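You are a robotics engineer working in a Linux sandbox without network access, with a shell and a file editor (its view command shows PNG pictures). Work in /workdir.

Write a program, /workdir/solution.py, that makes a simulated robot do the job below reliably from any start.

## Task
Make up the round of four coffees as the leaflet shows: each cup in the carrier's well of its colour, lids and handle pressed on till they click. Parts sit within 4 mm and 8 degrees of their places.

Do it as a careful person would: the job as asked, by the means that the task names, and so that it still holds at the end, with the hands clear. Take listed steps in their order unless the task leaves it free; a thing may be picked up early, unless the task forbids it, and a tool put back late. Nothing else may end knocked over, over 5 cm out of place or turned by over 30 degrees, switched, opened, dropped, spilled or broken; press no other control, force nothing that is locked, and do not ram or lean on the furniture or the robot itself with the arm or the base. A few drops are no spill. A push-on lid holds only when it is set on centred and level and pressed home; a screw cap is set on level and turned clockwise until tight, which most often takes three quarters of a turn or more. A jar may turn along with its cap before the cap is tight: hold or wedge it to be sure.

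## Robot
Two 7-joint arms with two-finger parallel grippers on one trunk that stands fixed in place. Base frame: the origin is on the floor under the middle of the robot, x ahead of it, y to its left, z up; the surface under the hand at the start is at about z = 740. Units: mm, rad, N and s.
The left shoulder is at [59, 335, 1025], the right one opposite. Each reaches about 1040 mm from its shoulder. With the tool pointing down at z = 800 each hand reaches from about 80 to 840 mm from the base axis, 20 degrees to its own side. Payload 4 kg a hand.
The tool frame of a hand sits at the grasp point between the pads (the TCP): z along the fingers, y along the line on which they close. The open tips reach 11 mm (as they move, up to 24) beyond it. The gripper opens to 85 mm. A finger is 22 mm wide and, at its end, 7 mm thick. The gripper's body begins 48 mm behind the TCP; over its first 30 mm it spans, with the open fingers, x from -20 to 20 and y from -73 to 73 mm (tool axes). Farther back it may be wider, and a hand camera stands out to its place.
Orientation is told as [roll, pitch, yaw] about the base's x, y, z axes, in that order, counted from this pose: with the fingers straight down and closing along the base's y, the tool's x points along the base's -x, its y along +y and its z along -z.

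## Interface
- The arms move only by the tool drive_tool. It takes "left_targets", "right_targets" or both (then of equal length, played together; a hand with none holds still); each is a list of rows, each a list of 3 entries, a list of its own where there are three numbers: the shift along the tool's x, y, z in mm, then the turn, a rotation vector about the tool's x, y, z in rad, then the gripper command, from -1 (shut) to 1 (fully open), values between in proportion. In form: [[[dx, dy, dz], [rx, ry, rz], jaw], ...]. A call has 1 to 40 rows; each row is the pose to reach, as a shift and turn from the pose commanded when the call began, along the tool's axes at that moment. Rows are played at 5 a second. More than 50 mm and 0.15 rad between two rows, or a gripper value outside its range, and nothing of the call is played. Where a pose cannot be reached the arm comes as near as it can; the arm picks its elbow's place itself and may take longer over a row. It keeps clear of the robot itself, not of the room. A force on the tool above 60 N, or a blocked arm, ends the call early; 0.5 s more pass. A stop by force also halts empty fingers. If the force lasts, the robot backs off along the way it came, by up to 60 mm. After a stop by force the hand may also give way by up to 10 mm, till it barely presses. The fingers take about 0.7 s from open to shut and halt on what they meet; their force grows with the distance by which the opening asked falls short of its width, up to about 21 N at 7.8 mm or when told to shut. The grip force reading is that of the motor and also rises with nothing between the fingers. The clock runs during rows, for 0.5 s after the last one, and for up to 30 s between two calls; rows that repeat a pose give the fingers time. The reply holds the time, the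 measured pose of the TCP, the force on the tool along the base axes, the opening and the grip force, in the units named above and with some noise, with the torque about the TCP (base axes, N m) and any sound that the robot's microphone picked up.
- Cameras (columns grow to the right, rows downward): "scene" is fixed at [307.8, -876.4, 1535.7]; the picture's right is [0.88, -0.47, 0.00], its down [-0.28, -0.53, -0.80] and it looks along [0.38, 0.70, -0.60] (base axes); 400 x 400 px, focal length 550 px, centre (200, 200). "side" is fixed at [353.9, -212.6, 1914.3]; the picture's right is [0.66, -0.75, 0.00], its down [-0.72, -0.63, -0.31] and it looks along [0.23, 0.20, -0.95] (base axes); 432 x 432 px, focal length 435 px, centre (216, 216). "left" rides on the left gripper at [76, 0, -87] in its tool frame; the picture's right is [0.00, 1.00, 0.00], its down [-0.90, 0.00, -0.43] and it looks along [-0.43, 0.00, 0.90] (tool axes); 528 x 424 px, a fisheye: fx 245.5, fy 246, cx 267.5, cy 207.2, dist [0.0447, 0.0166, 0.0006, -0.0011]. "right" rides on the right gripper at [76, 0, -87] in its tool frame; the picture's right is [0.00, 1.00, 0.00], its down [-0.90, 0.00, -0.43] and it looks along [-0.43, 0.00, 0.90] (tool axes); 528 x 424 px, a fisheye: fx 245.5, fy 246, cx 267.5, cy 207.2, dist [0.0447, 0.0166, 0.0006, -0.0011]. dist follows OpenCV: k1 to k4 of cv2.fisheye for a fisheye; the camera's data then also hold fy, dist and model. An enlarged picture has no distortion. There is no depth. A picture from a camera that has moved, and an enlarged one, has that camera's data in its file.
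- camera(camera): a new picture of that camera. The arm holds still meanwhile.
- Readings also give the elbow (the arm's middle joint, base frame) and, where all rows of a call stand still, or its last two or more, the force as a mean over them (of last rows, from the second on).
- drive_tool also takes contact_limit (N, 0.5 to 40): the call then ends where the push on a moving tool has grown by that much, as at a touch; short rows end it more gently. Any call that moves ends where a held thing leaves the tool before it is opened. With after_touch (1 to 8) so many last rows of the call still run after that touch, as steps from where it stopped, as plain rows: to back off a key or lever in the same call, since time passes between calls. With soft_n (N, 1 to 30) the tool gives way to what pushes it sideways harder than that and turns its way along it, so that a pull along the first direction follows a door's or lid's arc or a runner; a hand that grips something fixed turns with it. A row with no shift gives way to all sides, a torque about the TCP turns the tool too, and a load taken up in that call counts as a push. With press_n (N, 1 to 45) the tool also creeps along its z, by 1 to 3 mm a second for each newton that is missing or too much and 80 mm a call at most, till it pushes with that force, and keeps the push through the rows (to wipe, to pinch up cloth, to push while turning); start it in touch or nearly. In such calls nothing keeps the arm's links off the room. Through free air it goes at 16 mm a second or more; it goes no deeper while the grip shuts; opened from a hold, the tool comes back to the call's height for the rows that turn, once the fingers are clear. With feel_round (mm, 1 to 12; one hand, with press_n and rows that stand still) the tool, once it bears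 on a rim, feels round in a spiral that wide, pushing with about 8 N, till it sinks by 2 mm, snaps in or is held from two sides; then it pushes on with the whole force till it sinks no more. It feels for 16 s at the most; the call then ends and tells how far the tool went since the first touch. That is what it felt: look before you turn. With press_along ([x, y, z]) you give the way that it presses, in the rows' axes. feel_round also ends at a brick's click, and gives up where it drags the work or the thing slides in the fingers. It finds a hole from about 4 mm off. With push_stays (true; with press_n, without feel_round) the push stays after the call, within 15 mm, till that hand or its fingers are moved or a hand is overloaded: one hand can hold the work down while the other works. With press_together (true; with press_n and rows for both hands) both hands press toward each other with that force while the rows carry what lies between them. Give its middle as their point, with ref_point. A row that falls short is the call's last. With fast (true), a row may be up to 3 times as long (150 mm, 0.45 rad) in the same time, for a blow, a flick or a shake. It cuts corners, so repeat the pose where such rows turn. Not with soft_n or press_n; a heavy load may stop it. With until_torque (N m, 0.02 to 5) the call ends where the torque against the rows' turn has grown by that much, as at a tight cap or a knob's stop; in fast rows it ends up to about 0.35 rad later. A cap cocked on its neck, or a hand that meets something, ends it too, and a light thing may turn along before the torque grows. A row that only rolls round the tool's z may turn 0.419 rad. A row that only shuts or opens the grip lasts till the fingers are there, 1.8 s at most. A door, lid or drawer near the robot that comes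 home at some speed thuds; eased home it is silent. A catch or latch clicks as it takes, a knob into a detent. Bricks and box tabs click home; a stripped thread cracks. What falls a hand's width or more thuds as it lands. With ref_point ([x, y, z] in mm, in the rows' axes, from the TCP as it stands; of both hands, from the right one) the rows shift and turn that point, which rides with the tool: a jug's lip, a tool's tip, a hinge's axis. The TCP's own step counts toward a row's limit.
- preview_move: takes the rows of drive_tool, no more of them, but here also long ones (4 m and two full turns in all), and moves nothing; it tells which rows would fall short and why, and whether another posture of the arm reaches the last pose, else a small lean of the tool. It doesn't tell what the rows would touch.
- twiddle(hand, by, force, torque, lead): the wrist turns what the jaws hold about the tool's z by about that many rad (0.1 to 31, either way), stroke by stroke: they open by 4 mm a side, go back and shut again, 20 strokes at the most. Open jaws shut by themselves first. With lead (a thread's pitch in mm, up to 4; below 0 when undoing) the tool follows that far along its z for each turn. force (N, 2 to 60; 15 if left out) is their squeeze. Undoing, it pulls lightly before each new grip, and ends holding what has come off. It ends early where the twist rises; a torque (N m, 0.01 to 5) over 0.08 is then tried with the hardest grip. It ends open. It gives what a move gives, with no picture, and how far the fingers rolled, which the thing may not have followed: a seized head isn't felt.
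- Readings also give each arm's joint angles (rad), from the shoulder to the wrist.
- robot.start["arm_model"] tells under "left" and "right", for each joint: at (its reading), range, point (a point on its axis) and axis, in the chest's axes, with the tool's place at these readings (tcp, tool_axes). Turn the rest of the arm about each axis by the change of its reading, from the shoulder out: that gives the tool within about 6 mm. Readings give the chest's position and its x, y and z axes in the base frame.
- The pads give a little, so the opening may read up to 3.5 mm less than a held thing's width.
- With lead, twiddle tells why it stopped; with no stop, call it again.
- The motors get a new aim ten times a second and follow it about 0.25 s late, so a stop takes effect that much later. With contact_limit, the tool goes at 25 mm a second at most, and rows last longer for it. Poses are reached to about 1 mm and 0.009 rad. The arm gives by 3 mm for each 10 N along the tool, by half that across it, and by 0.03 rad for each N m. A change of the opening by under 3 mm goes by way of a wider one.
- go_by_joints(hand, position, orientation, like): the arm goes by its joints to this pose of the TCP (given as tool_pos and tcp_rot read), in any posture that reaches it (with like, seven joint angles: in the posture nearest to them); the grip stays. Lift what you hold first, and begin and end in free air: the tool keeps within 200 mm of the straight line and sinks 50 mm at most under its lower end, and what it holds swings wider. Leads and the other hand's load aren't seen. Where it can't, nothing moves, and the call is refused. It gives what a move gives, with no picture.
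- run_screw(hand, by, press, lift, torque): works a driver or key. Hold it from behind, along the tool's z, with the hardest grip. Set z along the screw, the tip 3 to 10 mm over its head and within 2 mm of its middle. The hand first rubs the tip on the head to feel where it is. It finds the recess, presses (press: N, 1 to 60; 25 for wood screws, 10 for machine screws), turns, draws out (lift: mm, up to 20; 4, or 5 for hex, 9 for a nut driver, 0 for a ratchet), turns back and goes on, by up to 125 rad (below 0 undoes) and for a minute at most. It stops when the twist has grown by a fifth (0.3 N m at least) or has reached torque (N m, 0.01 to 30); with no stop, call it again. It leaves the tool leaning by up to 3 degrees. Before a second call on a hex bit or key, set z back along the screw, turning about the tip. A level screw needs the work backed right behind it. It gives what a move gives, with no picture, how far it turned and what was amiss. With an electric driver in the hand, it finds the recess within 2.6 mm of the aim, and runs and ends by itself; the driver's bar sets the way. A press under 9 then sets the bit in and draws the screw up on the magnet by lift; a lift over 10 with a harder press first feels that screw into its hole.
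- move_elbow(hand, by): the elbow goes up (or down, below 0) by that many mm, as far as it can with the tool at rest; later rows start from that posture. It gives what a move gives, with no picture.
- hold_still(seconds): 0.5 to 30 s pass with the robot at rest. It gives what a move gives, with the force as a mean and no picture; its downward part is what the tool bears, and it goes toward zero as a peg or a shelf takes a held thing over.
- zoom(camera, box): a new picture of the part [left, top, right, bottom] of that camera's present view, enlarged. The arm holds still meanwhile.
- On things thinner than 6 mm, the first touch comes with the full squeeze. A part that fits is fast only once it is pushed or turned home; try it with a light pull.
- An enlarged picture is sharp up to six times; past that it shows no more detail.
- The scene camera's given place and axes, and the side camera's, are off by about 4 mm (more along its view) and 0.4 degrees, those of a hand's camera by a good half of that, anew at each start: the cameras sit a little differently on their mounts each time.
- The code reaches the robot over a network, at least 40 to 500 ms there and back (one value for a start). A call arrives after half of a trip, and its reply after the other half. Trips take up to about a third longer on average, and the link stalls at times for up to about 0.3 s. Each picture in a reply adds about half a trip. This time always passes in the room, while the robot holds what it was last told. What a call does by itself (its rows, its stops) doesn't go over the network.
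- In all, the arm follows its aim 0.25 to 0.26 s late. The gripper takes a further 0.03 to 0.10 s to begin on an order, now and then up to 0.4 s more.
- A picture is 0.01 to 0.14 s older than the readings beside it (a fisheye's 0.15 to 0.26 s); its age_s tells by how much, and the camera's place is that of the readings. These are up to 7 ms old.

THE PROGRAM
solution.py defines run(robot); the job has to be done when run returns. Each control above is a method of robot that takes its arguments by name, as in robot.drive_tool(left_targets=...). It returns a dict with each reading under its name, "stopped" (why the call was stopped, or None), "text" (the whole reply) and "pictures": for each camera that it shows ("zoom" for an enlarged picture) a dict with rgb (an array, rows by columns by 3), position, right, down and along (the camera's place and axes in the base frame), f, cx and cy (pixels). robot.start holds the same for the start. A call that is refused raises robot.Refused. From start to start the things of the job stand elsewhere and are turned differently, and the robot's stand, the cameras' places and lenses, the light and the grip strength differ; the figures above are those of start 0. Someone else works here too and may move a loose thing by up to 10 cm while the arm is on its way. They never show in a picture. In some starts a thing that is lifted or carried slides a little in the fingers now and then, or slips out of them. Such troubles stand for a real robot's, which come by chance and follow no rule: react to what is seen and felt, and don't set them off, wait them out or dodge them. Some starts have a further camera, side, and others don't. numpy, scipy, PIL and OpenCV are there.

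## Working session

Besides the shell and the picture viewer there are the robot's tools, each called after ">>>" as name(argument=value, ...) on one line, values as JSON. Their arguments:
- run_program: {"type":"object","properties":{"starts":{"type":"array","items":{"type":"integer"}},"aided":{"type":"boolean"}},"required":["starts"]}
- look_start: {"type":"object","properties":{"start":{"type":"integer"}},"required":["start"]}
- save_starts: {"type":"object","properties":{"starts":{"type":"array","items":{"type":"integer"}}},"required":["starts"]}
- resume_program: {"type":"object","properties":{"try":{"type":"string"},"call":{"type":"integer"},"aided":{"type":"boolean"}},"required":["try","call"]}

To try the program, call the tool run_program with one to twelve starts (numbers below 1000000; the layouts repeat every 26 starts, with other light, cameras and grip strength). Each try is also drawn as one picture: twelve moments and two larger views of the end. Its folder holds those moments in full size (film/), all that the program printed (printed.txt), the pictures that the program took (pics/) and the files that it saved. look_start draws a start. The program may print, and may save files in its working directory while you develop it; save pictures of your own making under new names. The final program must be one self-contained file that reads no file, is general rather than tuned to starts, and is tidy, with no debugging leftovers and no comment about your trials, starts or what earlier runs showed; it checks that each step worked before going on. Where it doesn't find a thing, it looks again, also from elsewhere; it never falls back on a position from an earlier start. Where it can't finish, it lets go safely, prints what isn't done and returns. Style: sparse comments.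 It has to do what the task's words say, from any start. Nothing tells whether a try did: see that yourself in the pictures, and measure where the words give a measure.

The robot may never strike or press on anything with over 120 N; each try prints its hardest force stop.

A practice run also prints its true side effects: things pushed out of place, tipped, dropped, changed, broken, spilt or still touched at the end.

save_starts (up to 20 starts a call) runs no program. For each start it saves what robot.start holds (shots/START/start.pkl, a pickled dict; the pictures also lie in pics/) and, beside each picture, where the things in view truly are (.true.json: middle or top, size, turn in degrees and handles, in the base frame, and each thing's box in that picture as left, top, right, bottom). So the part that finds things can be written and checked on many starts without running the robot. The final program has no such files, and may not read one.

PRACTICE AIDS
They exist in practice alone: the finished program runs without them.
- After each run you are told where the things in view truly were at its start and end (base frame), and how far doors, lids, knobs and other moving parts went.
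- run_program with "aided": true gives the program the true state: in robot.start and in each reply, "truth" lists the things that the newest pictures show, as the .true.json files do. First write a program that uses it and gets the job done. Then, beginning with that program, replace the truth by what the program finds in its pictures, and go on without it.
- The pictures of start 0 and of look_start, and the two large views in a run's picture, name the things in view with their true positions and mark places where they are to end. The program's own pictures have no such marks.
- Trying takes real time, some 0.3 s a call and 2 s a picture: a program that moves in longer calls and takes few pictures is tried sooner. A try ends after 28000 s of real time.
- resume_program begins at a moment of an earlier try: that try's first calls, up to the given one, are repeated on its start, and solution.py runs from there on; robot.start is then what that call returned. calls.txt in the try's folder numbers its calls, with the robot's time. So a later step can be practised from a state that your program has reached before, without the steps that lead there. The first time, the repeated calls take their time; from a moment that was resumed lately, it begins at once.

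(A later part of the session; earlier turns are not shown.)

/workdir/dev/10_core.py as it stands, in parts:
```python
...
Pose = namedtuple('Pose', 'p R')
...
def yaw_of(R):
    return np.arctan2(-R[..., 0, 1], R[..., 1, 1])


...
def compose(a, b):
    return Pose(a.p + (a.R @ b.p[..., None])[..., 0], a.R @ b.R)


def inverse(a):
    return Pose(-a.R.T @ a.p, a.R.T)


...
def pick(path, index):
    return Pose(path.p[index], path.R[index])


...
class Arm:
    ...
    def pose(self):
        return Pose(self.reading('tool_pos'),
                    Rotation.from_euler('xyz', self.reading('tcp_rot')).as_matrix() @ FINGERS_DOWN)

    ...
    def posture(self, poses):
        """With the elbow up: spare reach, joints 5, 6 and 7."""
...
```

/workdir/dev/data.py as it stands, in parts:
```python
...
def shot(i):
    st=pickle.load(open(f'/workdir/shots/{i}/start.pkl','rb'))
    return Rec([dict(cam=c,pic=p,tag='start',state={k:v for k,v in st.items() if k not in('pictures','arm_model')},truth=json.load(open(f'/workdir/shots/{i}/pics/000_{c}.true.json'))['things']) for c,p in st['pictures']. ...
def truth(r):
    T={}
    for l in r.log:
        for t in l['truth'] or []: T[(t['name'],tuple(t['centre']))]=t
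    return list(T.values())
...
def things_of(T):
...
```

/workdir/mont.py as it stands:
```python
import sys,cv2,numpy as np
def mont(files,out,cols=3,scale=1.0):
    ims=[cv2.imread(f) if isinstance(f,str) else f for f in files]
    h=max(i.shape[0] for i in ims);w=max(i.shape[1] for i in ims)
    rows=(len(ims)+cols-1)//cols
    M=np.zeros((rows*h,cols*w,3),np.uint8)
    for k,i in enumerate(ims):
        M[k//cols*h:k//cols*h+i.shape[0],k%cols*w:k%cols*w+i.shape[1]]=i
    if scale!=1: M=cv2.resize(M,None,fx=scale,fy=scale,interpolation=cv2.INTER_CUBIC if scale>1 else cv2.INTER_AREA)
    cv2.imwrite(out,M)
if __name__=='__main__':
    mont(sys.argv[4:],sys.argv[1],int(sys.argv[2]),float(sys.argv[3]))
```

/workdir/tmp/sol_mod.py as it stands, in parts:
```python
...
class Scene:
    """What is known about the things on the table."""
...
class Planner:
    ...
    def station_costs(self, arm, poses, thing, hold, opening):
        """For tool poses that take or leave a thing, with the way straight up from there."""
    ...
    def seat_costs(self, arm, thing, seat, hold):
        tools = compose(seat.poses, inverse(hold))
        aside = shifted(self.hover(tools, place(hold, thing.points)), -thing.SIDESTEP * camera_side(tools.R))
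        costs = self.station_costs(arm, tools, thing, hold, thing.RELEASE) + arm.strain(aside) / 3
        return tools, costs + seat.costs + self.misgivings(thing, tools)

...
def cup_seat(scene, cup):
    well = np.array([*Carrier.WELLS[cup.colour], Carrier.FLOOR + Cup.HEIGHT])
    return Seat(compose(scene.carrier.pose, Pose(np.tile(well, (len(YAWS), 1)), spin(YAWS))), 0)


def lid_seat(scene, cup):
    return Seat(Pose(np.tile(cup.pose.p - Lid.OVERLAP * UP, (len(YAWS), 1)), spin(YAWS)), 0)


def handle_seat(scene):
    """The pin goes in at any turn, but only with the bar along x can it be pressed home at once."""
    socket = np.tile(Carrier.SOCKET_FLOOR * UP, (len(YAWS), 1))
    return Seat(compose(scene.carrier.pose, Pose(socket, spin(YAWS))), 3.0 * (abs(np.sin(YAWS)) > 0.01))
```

```bash
cd /workdir && cat dev/30_plan.py tmp/p.py dev/data.py
```

```text
CARRY_HEIGHT = 95.0
SIGHT_LINE = np.array([-0.24, 0.0, 0.97])

Seat = namedtuple('Seat', 'poses costs')


def hand_cloud(opening):
    """Points all over the hand, its camera and the wrist, in tool axes."""
    blocks = hand_blocks(opening) + [box_corners((58, 98), (-17, 17), (-118, -74)),
                                     box_corners((30, 85), (-47, 47), (-175, -120)),
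                                     box_corners((-62, -35), (-20, 20), (-130, -90))]
    first, second = np.triu_indices(8)
    wrist = lathe(*[(48, z) for z in range(-340, -90, 48)], count=10)
    return np.concatenate([wrist, *((block[first] + block[second]) / 2 for block in blocks)])


def camera_side(R):
    """The level direction from the fingers to the camera."""
    return -spin(yaw_of(R))[..., 0]


def outward(arm, point):
    return unit((point - arm.shoulder) * [1, 1, 0])


class Planner:
    def __init__(self, scene):
        self.scene = scene
        self.grudges = []

    def cloud(self, arm):
        cloud = hand_cloud(arm.load.WIDTH if arm.load else max(arm.jaw, arm.opening))
        return np.concatenate([cloud, place(arm.hold, arm.load.points)]) if arm.load else cloud

    def clearance(self, poses, cloud, *ignored):
        points = place(poses, cloud)
        gaps = [other.distance(points).min(-1) for other in self.scene.others(*ignored)]
        return np.min([np.full(points.shape[:-2], 40.0), *gaps], axis=0)

    def hover(self, poses, cloud):
        """The same poses, raised till they pass over all that stands on the table."""
        lack = self.scene.table + CARRY_HEIGHT - place(poses, cloud)[..., 2].min(-1)
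        return shifted(poses, np.multiply.outer(np.maximum(lack, 0), UP))

    def station_costs(self, arm, poses, thing, hold, opening):
        """For tool poses that take or leave a thing, with the way straight up from there."""
        above = self.hover(poses, place(hold, thing.points))
        costs = (arm.strain(poses) + arm.strain(above)) / 2
        able = np.isfinite(costs)
        cloud = np.concatenate([hand_cloud(opening), hand_cloud(thing.WIDTH)[60::7]])
        gaps = [self.clearance(Pose((poses.p + t * (above.p - poses.p))[able], poses.R[able]), cloud, thing)
                for t in (0, 0.3, 0.65)]
        gap = np.min(gaps, axis=0)
        costs[able] += np.where(gap < 1.5, np.inf, (np.maximum(14 - gap, 0) / 7) ** 2)
        return costs

    def seat_costs(self, arm, thing, seat, hold):
        tools = compose(seat.poses, inverse(hold))
        aside = shifted(self.hover(tools, place(hold, thing.points)), -thing.SIDESTEP * camera_side(tools.R))
        costs = self.station_costs(arm, tools, thing, hold, thing.RELEASE) + arm.strain(aside) / 3
        return tools, costs + seat.costs + self.misgivings(thing, tools)

    def misgivings(self, thing, tools):
        """A cost for tool poses like those that failed with this thing."""
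        costs = np.zeros(len(tools.p))
        for other, failed in self.grudges:
            alike = abs(wrap(yaw_of(tools.R) - yaw_of(failed.R), np.pi)) < 0.45
            costs += 3 * (other is thing) * alike * (np.linalg.norm(tools.p - failed.p, axis=1) < 30)
        return costs

    def clutter(self, thing, tools):
        """A cost for fingertips that would not come down on bare table."""
        tips = grid((-13, 0, 13), thing.OPENING / 2 + np.array([3, 11]), 0)
        spots = Probe(np.concatenate([tips, -tips]) + [0, 0, 0], UP, 'bare')
        level = Pose(np.tile([*thing.pose.p[:2], self.scene.table], (len(tools.p), 1)), spin(yaw_of(tools.R)))
        return 8 * (1 - rate([spots], level, [view for view in self.scene.views if view.arm]))

    def choose_grip(self, arms, thing, seat, active):
        """The arm and the tool pose, in the thing's frame, that suit both taking and placing it."""
        best, choice = np.inf, None
        for arm in arms:
            for grip, extra in thing.grips:
                grips = compose(Pose(np.zeros(3), thing.symmetries), grip)
                tools = compose(thing.pose, grips)
                taking = self.station_costs(arm, tools, thing, inverse(grip), thing.OPENING)
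                taking += extra + 0.4 * (arm is not active) + self.misgivings(thing, tools)
                if isinstance(thing, Lid):
                    taking += self.clutter(thing, tools)
                if taking.min() < best:
                    seats, placing = self.seat_costs(arm, thing, seat, inverse(grip))
                    rolls = np.subtract.outer(arm.posture(tools)[3], arm.posture(seats)[3])
                    costs = (np.add.outer(taking, placing) + 0.15 * abs(rolls)).min(1)
                    if costs.min() < best:
                        best, choice = costs.min(), (arm, pick(grips, costs.argmin()))
        self.last_cost = best
        if choice is None:
            raise Setback(f'no grip brings the {thing.name} to its place')
        return choice

    def choose_seat(self, arm, seat):
        """The index of the seat's pose that suits the thing as it is held."""
        tools, costs = self.seat_costs(arm, arm.load, seat, arm.hold)
        costs += 0.3 * abs(arm.posture(tools)[3] - arm.posture(arm.ordered)[3])
        if not np.isfinite(costs.min()):
            raise Setback(f'the {arm.load.name} cannot be placed with this grip')
        return costs.argmin()

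    def vantage(self, arm, target, distance, yaw=0.0, tilt=-0.25):
        """A pose from which the hand's camera sees target; yaw 0 has the camera on the far side."""
        out = outward(arm, target)
        yaws, tilts, backs = grid(yaw + np.arange(-1.5, 1.6, 0.25), tilt + np.arange(-0.3, 0.31, 0.15), range(0, 200, 30)).T
        R = aim(np.arctan2(out[1], out[0]) + np.pi + yaws, tilts)
        cloud = self.cloud(arm)
        poses = self.hover(Pose(target - R @ (CAMERA_MOUNT + distance * SIGHT_LINE) - np.outer(backs, out), R), cloud)
        costs = arm.strain(poses) + (yaws - yaw) ** 2 + (3 * (tilts - tilt)) ** 2 + (backs / 70) ** 2
        for best in np.argsort(costs)[:60]:
            if np.isfinite(costs[best]) and self.clearance(pick(poses, best), cloud, arm.load) > 25:
                return pick(poses, best)
        raise Setback(f'the {arm.name} hand finds no place to look from')

    def routes(self, arm, goal):
        """Free paths to goal, the easiest first. The wrist turns the way that keeps joint 7 off its stop."""
        start, cloud = arm.ordered, self.cloud(arm)
        joint = arm.reading('joint angles')[6]
        ends = Pose(np.array([start.p, goal.p]), np.array([start.R, goal.R]))
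        margin = min(18, self.clearance(ends, cloud, arm.load).min() - 2)
        found = []
        for turns in (0, -1, 1):
            direct = sweep(start, goal, wrap(yaw_of(goal.R) - yaw_of(start.R)) + 2 * np.pi * turns, least=16)
            arch = np.sin(np.linspace(0, np.pi, len(direct.p))).clip(0)[:, None] ** 0.7
            for back, up in ((0, 0), (0, 50), (70, 0), (-70, 0), (70, 80), (150, 30), (150, 150), (-130, 60)):
                path = shifted(direct, arch * (up * UP - back * outward(arm, direct.p)))
                rolls = np.unwrap(arm.posture(path)[3])
                if abs(rolls[-1] + 2 * np.pi * round((joint - rolls[0]) / (2 * np.pi))) < np.pi:
                    found.append((np.minimum(arm.strain(path), 25).mean() + np.hypot(back, up) / 60, path))
        for _, path in sorted(found, key=lambda entry: entry[0]):
            path = self.hover(path, cloud)
            if self.clearance(pick(path, slice(None, None, 2)), cloud, arm.load).min() > margin:
                yield path


def cup_seat(scene, cup):
    well = np.array([*Carrier.WELLS[cup.colour], Carrier.FLOOR + Cup.HEIGHT])
    return Seat(compose(scene.carrier.pose, Pose(np.tile(well, (len(YAWS), 1)), spin(YAWS))), 0)


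def lid_seat(scene, cup):
    return Seat(Pose(np.tile(cup.pose.p - Lid.OVERLAP * UP, (len(YAWS), 1)), spin(YAWS)), 0)


def handle_seat(scene):
    """The pin goes in at any turn, but only with the bar along x can it be pressed home at once."""
    socket = np.tile(Carrier.SOCKET_FLOOR * UP, (len(YAWS), 1))
    return Seat(compose(scene.carrier.pose, Pose(socket, spin(YAWS))), 3.0 * (abs(np.sin(YAWS)) > 0.01))
from data import *
import time
rng=np.random.default_rng(int(sys.argv[1])); MOVE=float(sys.argv[2]); bad=0
for i in range(20):
    r=shot(i); TT=truth(r); T=things_of(TT); sc=Scene(); pl=Planner(sc); arms=list(r.arms.values())
    sc.views=[r.view(k) for k in range(len(r.log))]
    sc.find(sc.leaflet,sc.views)
    lids=[t for t in T if isinstance(t,Lid)]
    for t in sc.things:
        m=[o for o in T if o.name==t.name]
        if isinstance(t,Lid): t.pose=lids.pop().pose if lids else None
        elif m: t.pose=m[0].pose
    for t in sc.things:
        if MOVE and t.pose and t is not sc.leaflet:
            old=t.pose
            for k in range(30):
                a=rng.uniform(0,7); t.pose=shifted(old,MOVE*np.array([np.cos(a),np.sin(a),0]))
                if min(o.distance(place(t.pose,t.points)).min() for o in sc.others(t))>10: break
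            else: t.pose=old
    out=[]; act=None; t0=time.time()
    far=lambda t:-min(np.linalg.norm(t.pose.p-a.shoulder) for a in arms)
    def go(t,seat):
        global act,bad
        try:
            a,g=pl.choose_grip(arms,t,seat,act); act=a; tool=compose(t.pose,g); a.load,a.hold=t,inverse(g); a.ordered=tool; k=pl.choose_seat(a,seat); a.load=None
            out.append(f"{a.name[0]}{np.degrees(np.arccos(-tool.R[2,2])):.0f}°{pl.last_cost:.1f}"+(f' k{k}' if t is sc.handle else ''))
        except Setback as e: out.append(f'FAIL{t.pose.p[:2].round()}'); bad+=1
        t.pose=pick(seat.poses,0)
    for c in sc.cups:
        if c.pose: go(c,cup_seat(sc,c))
    out.append('|')
    for l,c in zip(sorted([l for l in sc.lids if l.pose],key=far),sorted([c for c in sc.cups if c.pose],key=lambda c:-np.linalg.norm(c.pose.p-arms[1].shoulder))): go(l,lid_seat(sc,c))
    out.append('|')
    if sc.handle.pose: go(sc.handle,handle_seat(sc))
    print(i,sc.carrier.pose.p[:2].round(),round(np.degrees(yaw_of(sc.carrier.pose.R))),'L' if sc.leaflet.pose else '-',*out,f'{time.time()-t0:.0f}s')
print(bad)
import sys,pickle,glob,json,types,os
import numpy as np
sys.path[:0]=['/workdir','/workdir/dev']
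from mont import mont
src=''.join(open(f).read() for f in sorted(glob.glob('/workdir/dev/[1-4][0-9]_*.py')))
open('/workdir/tmp/sol_mod.py','w').write(src); sys.path.insert(0,'/workdir/tmp')
import sol_mod as S
from sol_mod import *
np.set_printoptions(precision=2,suppress=True,linewidth=170)
AM=pickle.load(open('/workdir/shots/0/start.pkl','rb'))['arm_model']
class Rec:
    "a recorded picture set"
    def __init__(s,log):
        s.log=log; s.link=types.SimpleNamespace(readings=dict(log[0]['state'],arm_model=AM))
        s.arms={h:Arm(s.link,h) for h in SIDE}; s.white={}
    def view(s,i):
        l=s.log[i]; s.link.readings.update(l['state'])
        zoom=l['cam'] in SIDE and l['pic'].get('model')!='fisheye'
        v=View(l['pic'],s.arms.get(l['cam']),s.white.get(l['cam']) if zoom else None)
        s.white[l['cam']]=v.white; v.tag=l['tag']; v.cam=l['cam']; v.truth=l.get('truth'); return v
def load(path):
    d=pickle.load(open(path,'rb')); return Rec(d[1] if isinstance(d,tuple) else d)
def shot(i):
    st=pickle.load(open(f'/workdir/shots/{i}/start.pkl','rb'))
    return Rec([dict(cam=c,pic=p,tag='start',state={k:v for k,v in st.items() if k not in('pictures','arm_model')},truth=json.load(open(f'/workdir/shots/{i}/pics/000_{c}.true.json'))['things']) for c,p in st['pictures'].items()])
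def truth(r):
    T={}
    for l in r.log:
        for t in l['truth'] or []: T[(t['name'],tuple(t['centre']))]=t
    return list(T.values())
COLL=sorted(glob.glob('/workdir/runs/00[89]_*/log.pkl'))
def show(v,scale=1):
    im=v.rgb.astype(np.uint8).copy(); e=cv2.morphologyEx(v.blocked,cv2.MORPH_GRADIENT,np.ones((2,2)))>0; im[e]=(255,0,255)
    return cv2.resize(im[...,::-1],None,fx=scale,fy=scale,interpolation=cv2.INTER_CUBIC)
def things_of(T):
    out=[]
    for t in T:
        c=np.array(t['centre'],float); z0,z1=t['foot_top_z']; y=np.radians(t['yaw']); n=t['name']
        if n=='cup carrier': out.append(Carrier('carrier',Pose(np.array([*c[:2],z0]),spin(y))))
        elif 'espresso cup' in n: out.append(Cup(n.split()[0],Pose(np.array([*c[:2],c[2]+27]),np.eye(3))))
        elif 'lid' in n: out.append(Lid('lid',Pose(np.array([*c[:2],c[2]-8]),np.eye(3))))
        elif 'handle' in n:
            R=spin(y)@turn([np.pi/2,0,0]) if t['tilt']>45 else spin(y)
            out.append(Handle('handle',Pose(c-60.5*R[:,2],R)))
    return out
def draw(v,thing,pose,others=(),size=400,half=None):
    c=v.project(pose.p+pose.R@np.mean([s.centre for s in thing.solids],0)); f=match(thing,pose,v,1.5,others)
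    px=v.project(place(pose,f.points))
    h=half or (np.abs(px-c).max()*1.3 if len(px) else 50); k=size/2/h
    im=cv2.warpAffine(v.rgb.astype(np.uint8),np.array([[k,0,size/2-c[0]*k],[0,k,size/2-c[1]*k]]),(size,size),flags=cv2.INTER_CUBIC)[...,::-1].copy()
    e=misses(f,pose)
    for p,w,m in zip(px,f.weights,e):
        cv2.circle(im,tuple((((p-c)*k+size/2)*8).round().astype(int)),9,(0,255,0) if w>.5 and abs(m)<2.5 else (255,0,255),-1,cv2.LINE_AA,3)
    return im
```

View /workdir/start0/pics/000_scene.png

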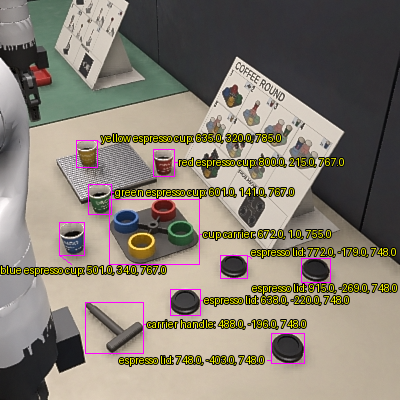

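```bash
cd /workdir && export PYTHONPATH=dev:$PYTHONPATH OMP_NUM_THREADS=1 OPENBLAS_NUM_THREADS=1 && cat dev/collect2.py mont.py && ls runs/007_start2 runs/011_start0 && time python3 tmp/p.py 0 0
```

```text
import pickle
def run(robot):
    link=Link(robot); arms={h:Arm(link,h) for h in SIDE}; log=[]
    def rec(cam,p,truth,tag): log.append(dict(cam=cam,pic=p,truth=truth,tag=tag,state={k:v for k,v in link.readings.items() if k not in('pictures','arm_model','truth')}))
    for c,p in robot.start['pictures'].items(): rec(c,p,robot.start['truth'],'start')
    def pic(cam,tag,box=None):
        r=link.call('camera',camera=cam) if box is None else link.call('zoom',camera=cam,box=box)
        rec(cam,r['pictures'][cam if box is None else 'zoom'],r['truth'],tag)
    def goto(a,pose):
        j7=a.reading('joint angles')[6]; best=None
        for k in(-1,0,1):
            path=sweep(a.ordered,pose,wrap(yaw_of(pose.R)-yaw_of(a.ordered.R))+2*np.pi*k)
            r=np.unwrap(a.posture(path)[3]); r+=2*np.pi*np.round((j7-r[0])/2/np.pi)
            if abs(r[-1])<np.pi: best=path
        ok=a.can_follow(best); a.follow(best)
        if not ok: print("preview false",a.name)
    car=np.array([t for t in robot.start['truth'] if t['name']=='cup carrier'][0]['centre'],float)
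    for a in arms.values():
        az=np.arctan2(*(car-a.shoulder)[1::-1])
        for yaw,tilt,dist in ((np.pi,-.3,380),(np.pi,-.55,230),(np.pi-1.5,0,220),(np.pi+1.5,0,330),(np.pi+.5,.1,210)):
            R=aim(az+yaw,tilt); p=car-R@(np.array([76,0,-87])+dist*np.array([-.33,0,.94]))
            p[0]=min(p[0],690); p[2]=max(p[2],850)
            while not np.isfinite(a.strain(Pose(p,R))) and a.posture(Pose(p,R))[0]<25 and np.linalg.norm(p-a.shoulder)>500: p-=10*np.array([np.cos(az),np.sin(az),0])
            goto(a,Pose(p,R)); pic(a.name,'early'); link.call('hold_still',seconds=1.0); pic(a.name,'cal'); pic(a.name,'calz',[120,40,420,340])
        if a.side>0: goto(a,Pose(np.array([380.,500*a.side,1060]),a.ordered.R))
        pickle.dump((robot.start['arm_model'],log),open('log.pkl','wb'))
import sys,cv2,numpy as np
def mont(files,out,cols=3,scale=1.0):
    ims=[cv2.imread(f) if isinstance(f,str) else f for f in files]
    h=max(i.shape[0] for i in ims);w=max(i.shape[1] for i in ims)
    rows=(len(ims)+cols-1)//cols
    M=np.zeros((rows*h,cols*w,3),np.uint8)
    for k,i in enumerate(ims):
        M[k//cols*h:k//cols*h+i.shape[0],k%cols*w:k%cols*w+i.shape[1]]=i
    if scale!=1: M=cv2.resize(M,None,fx=scale,fy=scale,interpolation=cv2.INTER_CUBIC if scale>1 else cv2.INTER_AREA)
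    cv2.imwrite(out,M)
if __name__=='__main__':
    mont(sys.argv[4:],sys.argv[1],int(sys.argv[2]),float(sys.argv[3]))
runs/007_start2:
calls.txt
film.png
jl.pkl
log.pkl
printed.txt
solution.py

runs/011_start0:
calls.txt
film.png
log.pkl
printed.txt
solution.py
0 [672.   1.] -91 L l17°1.0 l17°0.7 lnan°0.2 l0°0.3 | r34°9.1 r9°2.7 r0°2.8 r0°1.8 | r30°4.4 k12 3s
1 [647. -42.] -70 L r9°0.8 r9°0.4 r9°0.4 l9°0.8 | r34°4.4 r9°2.6 r0°1.8 rnan°1.7 | FAIL[403. -87.] 3s
2 [598.   7.] -90 L l0°0.6 l9°0.5 lnan°0.2 l0°0.3 | r9°2.7 r9°2.2 rnan°1.6 r0°1.7 | FAIL[ 468. -126.] 3s
3 [689. -89.] -96 L r17°1.0 r9°0.4 rnan°0.2 l17°1.0 | r9°3.2 r0°2.3 r0°2.3 rnan°1.7 | FAIL[ 454. -222.] 3s
4 [631. -36.] -103 - r9°0.8 l17°1.0 l0°0.3 lnan°0.3 | r9°2.5 r0°1.7 r0°1.8 rnan°1.7 | r30°2.7 k16 2s
5 [534. -95.] -14 - lnan°0.6 l0°0.3 lnan°0.3 l9°0.4 | l9°2.4 rnan°2.1 r0°1.6 r0°1.6 | FAIL[ 502. -259.] 2s
6 [665.  10.] -90 L l26°1.3 l17°0.8 l0°0.2 lnan°0.3 | r34°9.3 r9°2.6 r0°1.6 r0°1.7 | r46°1.9 k16 2s
7 [623.  -9.] -91 L l0°0.7 l9°0.5 rnan°0.6 r9°0.4 | r34°3.8 r0°2.1 r0°1.9 rnan°1.8 | FAIL[ 544. -141.] 2s
8 [634. -56.] -89 L l9°0.8 rnan°0.6 l0°0.6 lnan°0.4 | r9°3.4 l17°4.1 r0°2.5 r0°1.6 | r30°4.1 k11 2s
9 [ 597. -109.] -91 L r0°0.7 r17°0.7 r9°0.5 l9°0.8 | r9°2.7 r0°1.7 rnan°1.8 r0°2.1 | r38°3.9 k11 3s
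10 [526.  41.] 98 L lnan°0.6 l0°0.2 l0°0.3 l0°0.3 | r17°3.4 r9°2.3 r0°1.7 r0°1.9 | r30°4.2 k27 2s
11 [605.   7.] -153 L l9°0.8 lnan°0.3 l0°0.3 l0°0.3 | r26°3.7 r9°2.1 rnan°1.7 r0°1.7 | r30°2.6 k0 2s
12 [414. -53.] -152 L l0°0.6 l9°0.4 l0°0.2 l0°0.3 | r26°4.3 r0°1.7 r0°2.1 r0°1.7 | r38°0.8 k16 2s
13 [ 696. -132.] -94 L r26°1.5 r9°0.4 l9°0.9 r0°0.8 | r9°2.3 r9°2.4 r0°1.6 r0°1.9 | FAIL[ 384. -146.] 2s
14 [446. -59.] -105 - l0°0.6 l17°0.7 l9°0.5 l0°0.2 | r26°3.8 rnan°1.7 r0°1.7 r0°1.7 | FAIL[ 435. -220.] 2s
15 [637. -31.] 5 L l9°0.8 l9°0.5 l0°0.3 l17°0.6 | r9°2.6 r0°1.6 r0°1.6 r0°3.2 | FAIL[ 469. -201.] 2s
16 [632.   2.] 2 L rnan°0.7 l9°0.9 lnan°0.2 l9°0.8 | r9°3.1 r0°1.7 r0°1.6 r0°1.6 | r38°1.0 k16 2s
17 [486.  56.] 109 - l9°0.9 lnan°0.3 l0°0.3 lnan°0.2 | r17°3.7 r9°2.2 l0°2.5 lnan°4.6 | r30°4.9 k27 2s
18 [642. -19.] -33 - l0°0.7 l9°0.5 lnan°0.2 rnan°0.6 | r9°2.9 rnan°2.2 r0°1.6 r0°1.7 | FAIL[ 418. -108.] 2s
19 [495. 137.] 107 L l9°1.0 l0°0.3 lnan°0.2 lnan°0.4 | r26°3.8 r9°2.5 r0°1.7 rnan°1.7 | r30°3.8 k28 2s
9/workdir/tmp/p.py:26: RuntimeWarning: invalid value encountered in arccos
  out.append(f"{a.name[0]}{np.degrees(np.arccos(-tool.R[2,2])):.0f}°{pl.last_cost:.1f}"+(f' k{k}' if t is sc.handle else ''))

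real	0m58.870s
user	0m57.925s
sys	0m1.414s
```

```bash
cd /workdir && export PYTHONPATH=dev:$PYTHONPATH OMP_NUM_THREADS=1 OPENBLAS_NUM_THREADS=1 && cat > tmp/h.py <<'E'
from data import *
for i in range(20):
    r=shot(i); TT=truth(r); T=things_of(TT); sc=Scene(); pl=Planner(sc); arms=list(r.arms.values())
    for t in sc.things:
        m=[o for o in T if o.name==t.name]
        if m and not isinstance(t,Lid): t.pose=m[0].pose
    for c,l in zip(sc.cups,sc.lids):
        c.pose=pick(cup_seat(sc,c).poses,0); l.pose=pick(lid_seat(sc,c).poses,0)
    h=sc.handle; d=-h.pose.R[:,2]
    print(i,'handle',h.pose.p.round(),'pin dir',round(np.degrees(np.arctan2(d[1],d[0]))),'carrier',sc.carrier.pose.p[:2].round(),round(np.degrees(yaw_of(sc.carrier.pose.R))))
    for a in arms[::-1]:
        s=''
        for g,_ in h.grips:
            tools=compose(h.pose,compose(Pose(np.zeros(3),h.symmetries),g))
            tk=pl.station_costs(a,tools,h,inverse(g),h.OPENING)
            seat=handle_seat(sc); tl,pc=pl.seat_costs(a,h,seat,inverse(g))
            s+=f'  take {tk[0]:.1f} {np.array(a.posture(tools))[:,0].round(1)} put {pc[0]:.1f} {pc[16]:.1f} {pc.min():.1f} |'
        print('   ',a.name[0],s)
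E
python3 tmp/h.py 2>&1 | sed 's/  */ /g'
```

```text
0 handle [ 470. -138. 748.] pin dir 107 carrier [672. 1.] -91
 r take 0.9 [193.1 0.7 0.9 2.4] put inf inf 3.1 | take inf [208.2 0.7 1. 2.5] put inf 0.9 0.9 | take inf [219.4 0.8 1.1 2.6] put inf 0.4 0.4 |
 l take inf [-110.8 0.2 2.1 -2.8] put inf inf 3.1 | take inf [-148.7 0.2 2.2 -2.8] put inf inf 3.0 | take inf [-184. 0.3 2.3 -2.8] put inf 0.6 0.6 |
1 handle [403. -87. 748.] pin dir 128 carrier [647. -42.] -70
 r take inf [204.2 0.6 1. 2.5] put inf inf 3.1 | take inf [219.6 0.6 1.1 2.6] put inf inf 3.0 | take inf [196.9 0.6 1.2 2.7] put inf inf 3.0 |
 l take inf [-43.3 0. 2.1 -3.1] put inf 0.8 0.8 | take inf [-83. 0. 2.2 -3.1] put inf 0.1 0.1 | take inf [-119.8 0. 2.3 -3.1] put inf 0.0 0.0 |
2 handle [ 468. -126. 748.] pin dir 68 carrier [598. 7.] -90
 r take inf [34. 1.6 0.5 2.8] put inf inf 3.1 | take inf [22.4 1.7 0.6 3. ] put inf 0.9 0.9 | take inf [18.6 1.7 0.8 -3.1] put inf 0.4 0.4 |
 l take inf [-14.8 0.4 1.9 -2.2] put inf inf 3.1 | take inf [-42.3 0.5 2. -2.2] put inf inf 3.0 | take inf [-69. 0.6 2.1 -2.2] put inf 0.5 0.5 |
3 handle [ 454. -222. 748.] pin dir 78 carrier [689. -89.] -96
 r take inf [77.5 1. 0.6 2.6] put inf inf 3.1 | take inf [84.1 1.1 0.7 2.8] put inf inf 3.0 | take inf [95.6 1.1 0.9 2.9] put inf 0.7 0.7 |
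 l take inf [-123.1 0.3 2. -2.4] put inf inf 3.1 | take inf [-155.6 0.4 2.1 -2.4] put inf 0.7 0.7 | take inf [-186.3 0.5 2.2 -2.4] put inf 0.3 0.3 |
4 handle [ 505. -246. 748.] pin dir 75 carrier [631. -36.] -103
 r take 0.9 [121.3 0.9 0.7 2.5] put inf 1.3 1.3 | take inf [126.3 1. 0.8 2.7] put inf 0.3 0.3 | take inf [135.9 1.1 0.9 2.8] put inf 0.0 0.0 |
 l take inf [-158.4 0.4 2. -2.4] put inf inf 3.1 | take inf [-189. 0.5 2.1 -2.4] put inf inf 3.0 | take inf [-218. 0.5 2.1 -2.3] put inf 1.7 1.7 |
5 handle [ 502. -259. 748.] pin dir 68 carrier [534. -95.] -14
 r take inf [94.7 1.1 0.6 2.5] put inf 1.0 1.0 | take inf [96.4 1.2 0.7 2.7] put inf 0.2 0.2 | take inf [103.6 1.2 0.9 2.9] put inf 0.0 0.0 |
 l take inf [-149.9 0.4 1.9 -2.3] put 0.8 inf 0.8 | take inf [-178.1 0.5 2. -2.3] put 0.1 inf 0.1 | take inf [-205.1 0.6 2.1 -2.3] put 0.0 inf 0.0 |
6 handle [ 537. -125. 748.] pin dir 103 carrier [665. 10.] -90
 r take 0.5 [201.2 0.6 0.9 2.3] put inf inf 3.1 | take 0.8 [189.6 0.7 1.1 2.4] put inf 0.9 0.9 | take 1.1 [175.4 0.8 1.2 2.5] put inf 0.4 0.4 |
 l take inf [-133.8 0.2 2.1 -2.7] put inf inf 3.1 | take inf [-170.1 0.3 2.2 -2.6] put inf inf 3.0 | take inf [-203.9 0.4 2.3 -2.6] put inf 0.5 0.5 |
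7 handle [ 544. -141. 748.] pin dir 54 carrier [623. -9.] -91
 r take inf [59.9 1.8 0.4 2.7] put inf inf 3.1 | take inf [37.8 2. 0.6 3. ] put inf inf 3.0 | take inf [23.5 2. 0.8 -3.1] put inf 0.4 0.4 |
 l take inf [-15.3 0.5 1.8 -2. ] put inf inf 3.1 | take inf [-33.8 0.6 1.9 -2. ] put inf inf 3.0 | take inf [-52.9 0.7 1.9 -2. ] put inf 0.4 0.4 |
8 handle [ 536. -166. 748.] pin dir 82 carrier [634. -56.] -89
 r take 0.6 [162.1 0.9 0.7 2.3] put inf inf 3.1 | take inf [163.9 1. 0.8 2.5] put inf inf 3.0 | take inf [170.3 1.1 0.9 2.7] put inf 1.2 1.2 |
 l take inf [-122.1 0.3 2. -2.4] put inf 1.6 1.6 | take inf [-153.2 0.4 2.1 -2.4] put inf 0.4 0.4 | take inf [-182.8 0.5 2.1 -2.4] put inf 0.1 0.1 |
9 handle [ 604. -256. 748.] pin dir 86 carrier [ 597. -109.] -91
 r take 0.4 [181.7 0.6 1. 2.2] put inf inf 3.1 | take 0.7 [172. 0.7 1.1 2.3] put inf inf 3.0 | take 0.9 [159.6 0.8 1.2 2.4] put inf inf 3.0 |
 l take inf [-243.8 0.3 2. -2.4] put inf 1.3 1.3 | take inf [-275.9 0.4 2.1 -2.4] put inf 0.3 0.3 | take inf [-306.1 0.5 2.2 -2.4] put inf 0.0 0.0 |
10 handle [502. -95. 748.] pin dir 85 carrier [526. 41.] 98
 r take 0.6 [135.6 1. 0.6 2.4] put inf inf 3.1 | take inf [133.4 1.2 0.7 2.6] put inf inf 3.0 | take inf [136.6 1.2 0.9 2.7] put 0.6 inf 0.6 |
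 l take inf [-51. 0.3 2. -2.4] put 1.5 inf 1.5 | take inf [-82.8 0.4 2.1 -2.4] put 0.6 inf 0.6 | take inf [-113.1 0.5 2.2 -2.4] put 0.2 inf 0.2 |
11 handle [ 466. -142. 748.] pin dir 114 carrier [605. 7.] -153
 r take 1.0 [215.5 0.6 1. 2.5] put 0.9 inf 0.9 | take inf [210.8 0.6 1.1 2.5] put 0.2 inf 0.2 | take inf [190.3 0.7 1.2 2.6] put 0.0 inf 0.0 |
 l take inf [-118.8 0.1 2.1 -2.9] put inf inf 3.1 | take inf [-157.6 0.2 2.2 -2.9] put inf inf 3.0 | take inf [-193.7 0.2 2.3 -2.9] put inf 0.4 0.4 |
12 handle [ 649. -219. 748.] pin dir 102 carrier [414. -53.] -152
 r take 0.4 [83.5 0.5 1.3 2.2] put 0.8 0.8 0.8 | take 0.5 [67.6 0.6 1.4 2.2] put 0.1 0.1 0.1 | take 0.5 [50.3 0.7 1.5 2.3] put 0.0 0.0 0.0 |
 l take inf [-275.4 0.3 2. -2.6] put inf inf 3.1 | take inf [-310.8 0.3 2.1 -2.6] put inf inf 3.0 | take inf [-343.9 0.4 2.2 -2.6] put inf inf 3.0 |
13 handle [ 384. -146. 748.] pin dir 118 carrier [ 696. -132.] -94
 r take inf [147.2 0.6 0.8 2.6] put inf inf 3.1 | take inf [168.5 0.7 1. 2.7] put inf inf 3.0 | take inf [191.5 0.7 1.1 2.8] put inf 1.5 1.5 |
 l take inf [-77.5 0. 2.1 -3.1] put inf 1.4 1.4 | take inf [-117.1 0.1 2.2 -3.1] put inf 0.3 0.3 | take inf [-153.8 0.1 2.3 -3. ] put inf 0.1 0.1 |
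14 handle [ 435. -220. 748.] pin dir 99 carrier [446. -59.] -105
 r take inf [140.9 0.7 0.8 2.6] put inf 0.9 0.9 | take inf [159. 0.7 0.9 2.7] put inf 0.2 0.2 | take inf [179.4 0.8 1.1 2.8] put inf 0.0 0.0 |
 l take inf [-152.5 0.2 2.1 -2.8] put inf inf 3.1 | take inf [-190.2 0.2 2.2 -2.8] put inf inf 3.0 | take inf [-225.2 0.3 2.3 -2.7] put inf 0.8 0.8 |
15 handle [ 469. -201. 748.] pin dir 68 carrier [637. -31.] 5
 r take inf [45.5 1.4 0.5 2.7] put inf 0.8 0.8 | take inf [42.6 1.4 0.7 3. ] put inf 0.1 0.1 | take inf [46.5 1.4 0.8 3.1] put inf 0.0 0.0 |
 l take inf [-83.7 0.4 1.9 -2.3] put 0.8 inf 0.8 | take inf [-112.2 0.5 2. -2.3] put 0.1 inf 0.1 | take inf [-139.6 0.6 2.1 -2.3] put 0.0 inf 0.0 |
16 handle [ 631. -116. 748.] pin dir 109 carrier [632. 2.] 2
 r take 0.3 [84.3 0.5 1.3 2.1] put inf 0.8 0.8 | take 0.4 [70.1 0.6 1.4 2.2] put inf 0.1 0.1 | take 0.5 [54.4 0.7 1.5 2.2] put inf 0.0 0.0 |
 l take inf [-198.6 0.2 2.1 -2.6] put 0.8 inf 0.8 | take inf [-234.7 0.3 2.2 -2.6] put 0.1 inf 0.1 | take inf [-268.4 0.4 2.3 -2.6] put 0.0 inf 0.0 |
17 handle [618. -91. 748.] pin dir 54 carrier [486. 56.] 109
 r take 0.9 [137.4 1.4 0.4 2.2] put inf inf 3.1 | take inf [111.3 1.8 0.5 2.7] put inf inf 3.0 | take inf [91.9 2. 0.7 2.9] put inf inf 3.0 |
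 l take inf [-10.5 0.5 1.8 -1.9] put 0.9 inf 0.9 | take inf [-24.8 0.6 1.8 -1.9] put 0.2 inf 0.2 | take inf [-40.2 0.7 1.8 -1.9] put 0.0 inf 0.0 |
18 handle [ 418. -108. 748.] pin dir 87 carrier [642. -19.] -33
 r take inf [59.7 1.2 0.6 2.7] put inf inf 3.1 | take inf [60.7 1.3 0.7 2.9] put inf inf 3.0 | take inf [67.7 1.3 0.8 3. ] put inf 0.6 0.6 |
 l take inf [-24.9 0.3 2. -2.5] put inf inf 3.2 | take inf [-59.5 0.4 2.1 -2.5] put inf inf 3.0 | take inf [-92.1 0.4 2.2 -2.5] put inf inf 3.0 |
19 handle [527. 2. 748.] pin dir 88 carrier [495. 137.] 107
 r take 0.2 [183.9 1. 0.6 2.1] put inf inf 3.1 | take 0.7 [175.5 1.2 0.7 2.4] put inf inf 3.0 | take inf [172.6 1.3 0.8 2.6] put 0.5 inf 0.5 |
 l take inf [ 5.7 0.3 1.8 -2.4] put 1.4 inf 1.4 | take inf [-24.7 0.5 2.1 -2.4] put 0.6 inf 0.6 | take inf [-53.9 0.5 2.1 -2.3] put 0.2 inf 0.2 |
```

```bash
cd /workdir && tail -n 45 runs/007_start2/solution.py | cut -c1-220; cut -c1-230 runs/007_start2/printed.txt | tail -n 40
```

```text
def run(robot):
    b=B(robot); b.quiet=True
    b.go('left',[350,500,1050],aim(1.5,0))
    h='right'
    yaw=np.radians(-22); d=np.array([-np.sin(yaw),np.cos(yaw),0]); mid=np.array([445,-182,748.]); tip=mid+60.5*d
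    T=np.radians(30)
    R=aim(yaw-np.pi/2,-T)
    g=tip-75*d   # grip point on the stem
    def tcp(beyond):  # lowest finger corner 1.5 above the table, under the grip point
        corner=np.array([-11,0,beyond]); c=g*[1,1,0]+[0,0,741.5]-3*d
        return c-R@corner
    p=tcp(23.5)
    b.go(h,p+[0,0,100],R,mm=36); b.pic(h,tag='hover')
    b.go(h,p+[0,0,10]); b.quiet=False
    b.go(h,p-[0,0,6],step=2,contact_limit=3)
    b.go(h,p)
    b.pic(h,tag='pre')
    b.go(h,jaw=-1,hold=4); b.pic(h,tag='grip'); b.tell('handle')
    pm,Rm=b.pose(h); tip_t=Rm.T@(tip-pm); ax_t=Rm.T@d; print(tip_t,ax_t)
    b.zoom('side',g,90,'s')
    b.go(h,p+[0,0,200],step=25); b.pic(h,tag='lift'); b.tell('handle')
    R2=aim(np.radians(-35),np.pi/2-T); sock=np.array([598,7,765.])
    q=sock+[0,0,110]-R2@tip_t
    b.go(h,[500,-100,980],aim(np.radians(-70),0.3))
    r=b.go(h,q,R2); print(r['right_joint angles'],r['right_elbow']); b.pic(h,tag='up'); b.tell('handle')
    b.zoom('scene',q,250,'s')
    for off in ([2.5,0,0],[0,1.3,0],[0,0,0]):
        b.settle(h,sock+off+[0,0,8]-R2@tip_t); b.pic(h,tag='over'); b.tell('handle')
        b.go(h,b.cmd[h][0]-[0,0,32],step=2,contact_limit=3); pm,Rm=b.pose(h); print('tip',pm+Rm@tip_t)
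        for i in range(2): b.go(h,b.cmd[h][0]-[0,0,1.5]); pm,Rm=b.pose(h); print('tip',pm+Rm@tip_t)
        b.pic(h,tag='touch'); b.tell('carrier')
        if off!=[0,0,0]: b.go(h,b.cmd[h][0]+[0,0,25],step=10)
    b.go(h,b.pose(h)[0]+[0,0,.5])
    b.go(h,mm=40,hold=3); b.pic(h,tag='rel'); b.tell('carrier')
    b.go(h,b.cmd[h][0]-R2[:,2]*60); b.go(h,b.cmd[h][0]+[0,0,100])
    R3=aim(np.radians(-35-90),0)
    b.go(h,[598,7,950],R3); b.pic(h,tag='top'); b.tell('carrier')
    b.settle(h,[598,7,880]); b.go(h,jaw=-1,hold=4); b.pic(h,tag='top'); b.tell('carrier')
    b.go(h,R=aim(np.radians(-90),0),ang=.08); b.pic(h,tag='top'); b.tell('carrier')
    for i in range(22):
        r=b.go(h,b.cmd[h][0]+[0,0,-2],hold=2)
        if r['right_ft_force'][2]>35 or 'heard' in r: break
    b.pic(h,tag='top'); b.tell('carrier')
    b.go(h,b.pose(h)[0]+[0,0,.5]); b.go(h,mm=40,hold=3); b.go(h,b.cmd[h][0]+[0,0,70]); b.pic(h,tag='top'); b.tell('carrier')
    b.save()
   TRUE [('cup carrier', [599.0, 6.0, 755.0], -90.0, 0, [740.0, 771.0]), ('carrier handle', [599.0, 6.0, 823.0], 55.0, 0, [763.0, 884.0])]
right go [583.5  17.3 867.7] err [ 0.3 -0.8 -0.5] [-0.001 -0.001 -0.003] F [0.0, 0.7, -0.7] open 16.0 43.9  39.0 {}
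settle 4 [-0.3  0.2 -0.1]
   TRUE [('carrier handle', [597.0, 8.0, 833.0], 55.0, 0, [773.0, 894.0])]
right go [581.3  19.5 821. ] err [ 0.4 -0.3 25.9] [-0.001 -0.001 -0.003] F [0.0, 1.1, 1.2] open 16.0 44.0 stopped in row 6 (right hand): the force on the tool changed 48.2 {}
tip [597.97186854   8.76441469 766.86478674]
right go [581.7  19.2 845.4] err [-0.2 -0.1  1.5] [-0.002 -0.003 -0.001] F [0.4, -0.5, 3.9] open 16.0 43.6  49.5 {}
tip [598.02406636   8.46536371 766.94269733]
right go [581.7  19.2 843.9] err [-0.2  0.   2.9] [-0.001 -0.004 -0.   ] F [-2.0, -0.2, 4.4] open 16.0 43.7  50.7 {}
tip [598.07726832   8.64271498 766.8434592 ]
   TRUE [('cup carrier', [599.0, 6.0, 755.0], -90.0, 0, [740.0, 771.0]), ('carrier handle', [597.0, 8.0, 827.0], 55.0, 0, [767.0, 888.0])]
right go [581.7  19.2 868.9] err [-0.2 -0.5 -0.4] [-0.001 -0.001  0.   ] F [0.4, -1.1, 0.0] open 16.0 44.0  52.9 {}
settle 4 [-0.6  0.6 -0.2]
   TRUE [('carrier handle', [597.0, 7.0, 833.0], 55.0, 0, [773.0, 894.0])]
right go [581.5  17.7 821. ] err [ 0.4 -0.7 23.2] [-0.001 -0.01   0.001] F [0.8, -0.6, 0.4] open 16.0 43.4 stopped in row 7 (right hand): the force on the tool changed 62.3 {}
tip [598.97463281   6.45807616 764.34616312]
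right go [581.9  17.  842.7] err [-0.5  0.3  2.1] [ 0.002  0.005 -0.001] F [2.3, -0.6, 3.2] open 16.0 44.1  63.6 {}
tip [598.07328448   6.88071803 764.84532124]
right go [581.9  17.  841.2] err [-1.6  0.3  0.1] [0.003 0.013 0.   ] F [0.0, -0.8, -0.5] open 16.0 44.2  65.1 {}
tip [596.36335077   6.98657166 761.20685132]
   TRUE [('cup carrier', [596.0, 6.0, 755.0], -90.0, 0, [740.0, 771.0]), ('carrier handle', [596.0, 7.0, 822.0], 55.0, 0, [762.0, 883.0])]
right go [580.3  17.3 841.8] err [-0.5  0.1  0.1] [ 0.003  0.01  -0.003] F [1.2, -0.5, 0.6] open 16.0 43.6  67.1 {}
right go [580.3  17.3 841.8] err [-0.5  0.1 -0.2] [ 0.002  0.009 -0.001] F [0.1, 0.3, 0.0] open 40.2 0.1  69.1 {}
   TRUE [('cup carrier', [596.0, 6.0, 755.0], -90.0, 0, [740.0, 771.0]), ('carrier handle', [596.0, 6.0, 812.0], 55.0, 0, [751.0, 872.0])]
right go [537.7  47.1 871.8] err [-1.   0.7  1. ] [ 0.003  0.01  -0.001] F [0.4, -0.4, -0.1] open 40.2 0.0  71.1 {}
right go [537.7  47.1 971.8] err [0.1 0.5 1. ] [ 0.003  0.01  -0.001] F [0.8, 0.5, -1.0] open 40.2 0.0  72.8 {}
right go [598.   7. 950.] err [-0.5  0.   1. ] [ 0.004  0.012 -0.005] F [-0.1, 0.2, 0.9] open 40.2 0.0  76.8 {}
   TRUE [('cup carrier', [596.0, 6.0, 755.0], -90.0, 0, [740.0, 771.0]), ('carrier handle', [596.0, 6.0, 812.0], 55.0, 0, [751.0, 872.0])]
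settle 4 [-0.5 -0.5 -0.4]
right go [598.1   6.5 880. ] err [-0.5  0.2 -0.1] [ 0.003  0.01  -0.005] F [-0.9, -0.6, 0.1] open 16.2 44.0  87.3 {}
   TRUE [('cup carrier', [596.0, 6.0, 755.0], -90.0, 0, [740.0, 771.0]), ('carrier handle', [596.0, 6.0, 812.0], 55.0, 1, [752.0, 873.0])]
right go [598.1   6.5 880. ] err [-0.8  0.2 -0.1] [ 0.001  0.012 -0.003] F [0.0, 1.1, 0.6] open 16.2 43.9  90.5 {}
   TRUE [('cup carrier', [596.0, 6.0, 755.0], -90.0, 0, [740.0, 771.0]), ('carrier handle', [597.0, 6.0, 812.0], 90.0, 1, [751.0, 873.0])]
right go [598.1   6.5 878. ] err [-0.9  0.4  1.6] [ 0.     0.011 -0.003] F [-0.1, 0.0, 1.1] open 16.2 43.4  92.4 {}
right go [598.1   6.5 876. ] err [-1.3  0.9  2.8] [-0.002  0.007 -0.002] F [-2.0, 1.4, 4.9] open 16.2 43.7  93.9 {'heard': 'snap'}
   TRUE [('cup carrier', [596.0, 6.0, 756.0], -90.0, 0, [740.0, 772.0]), ('carrier handle', [596.0, 6.0, 811.0], 90.0, 0, [750.0, 872.0])]
right go [596.8   7.4 879.3] err [-1.   0.4 -0.2] [-0.002  0.011 -0.003] F [-0.2, -0.3, -0.5] open 16.2 43.4  96.4 {}
right go [596.8   7.4 879.3] err [-1.1  0.2  0.9] [ 0.     0.01  -0.001] F [0.8, 0.2, 0.2] open 39.9 0.1  98.3 {}
right go [596.8   7.4 949.3] err [ 0.  -0.1 -0.8] [ 0.     0.01  -0.004] F [-0.1, 0.4, -0.3] open 39.9 0.0  100.5 {}
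   TRUE [('cup carrier', [595.0, 7.0, 755.0], -90.0, 0, [740.0, 771.0]), ('carrier handle', [595.0, 7.0, 811.0], 90.0, 0, [750.0, 871.0])]
```

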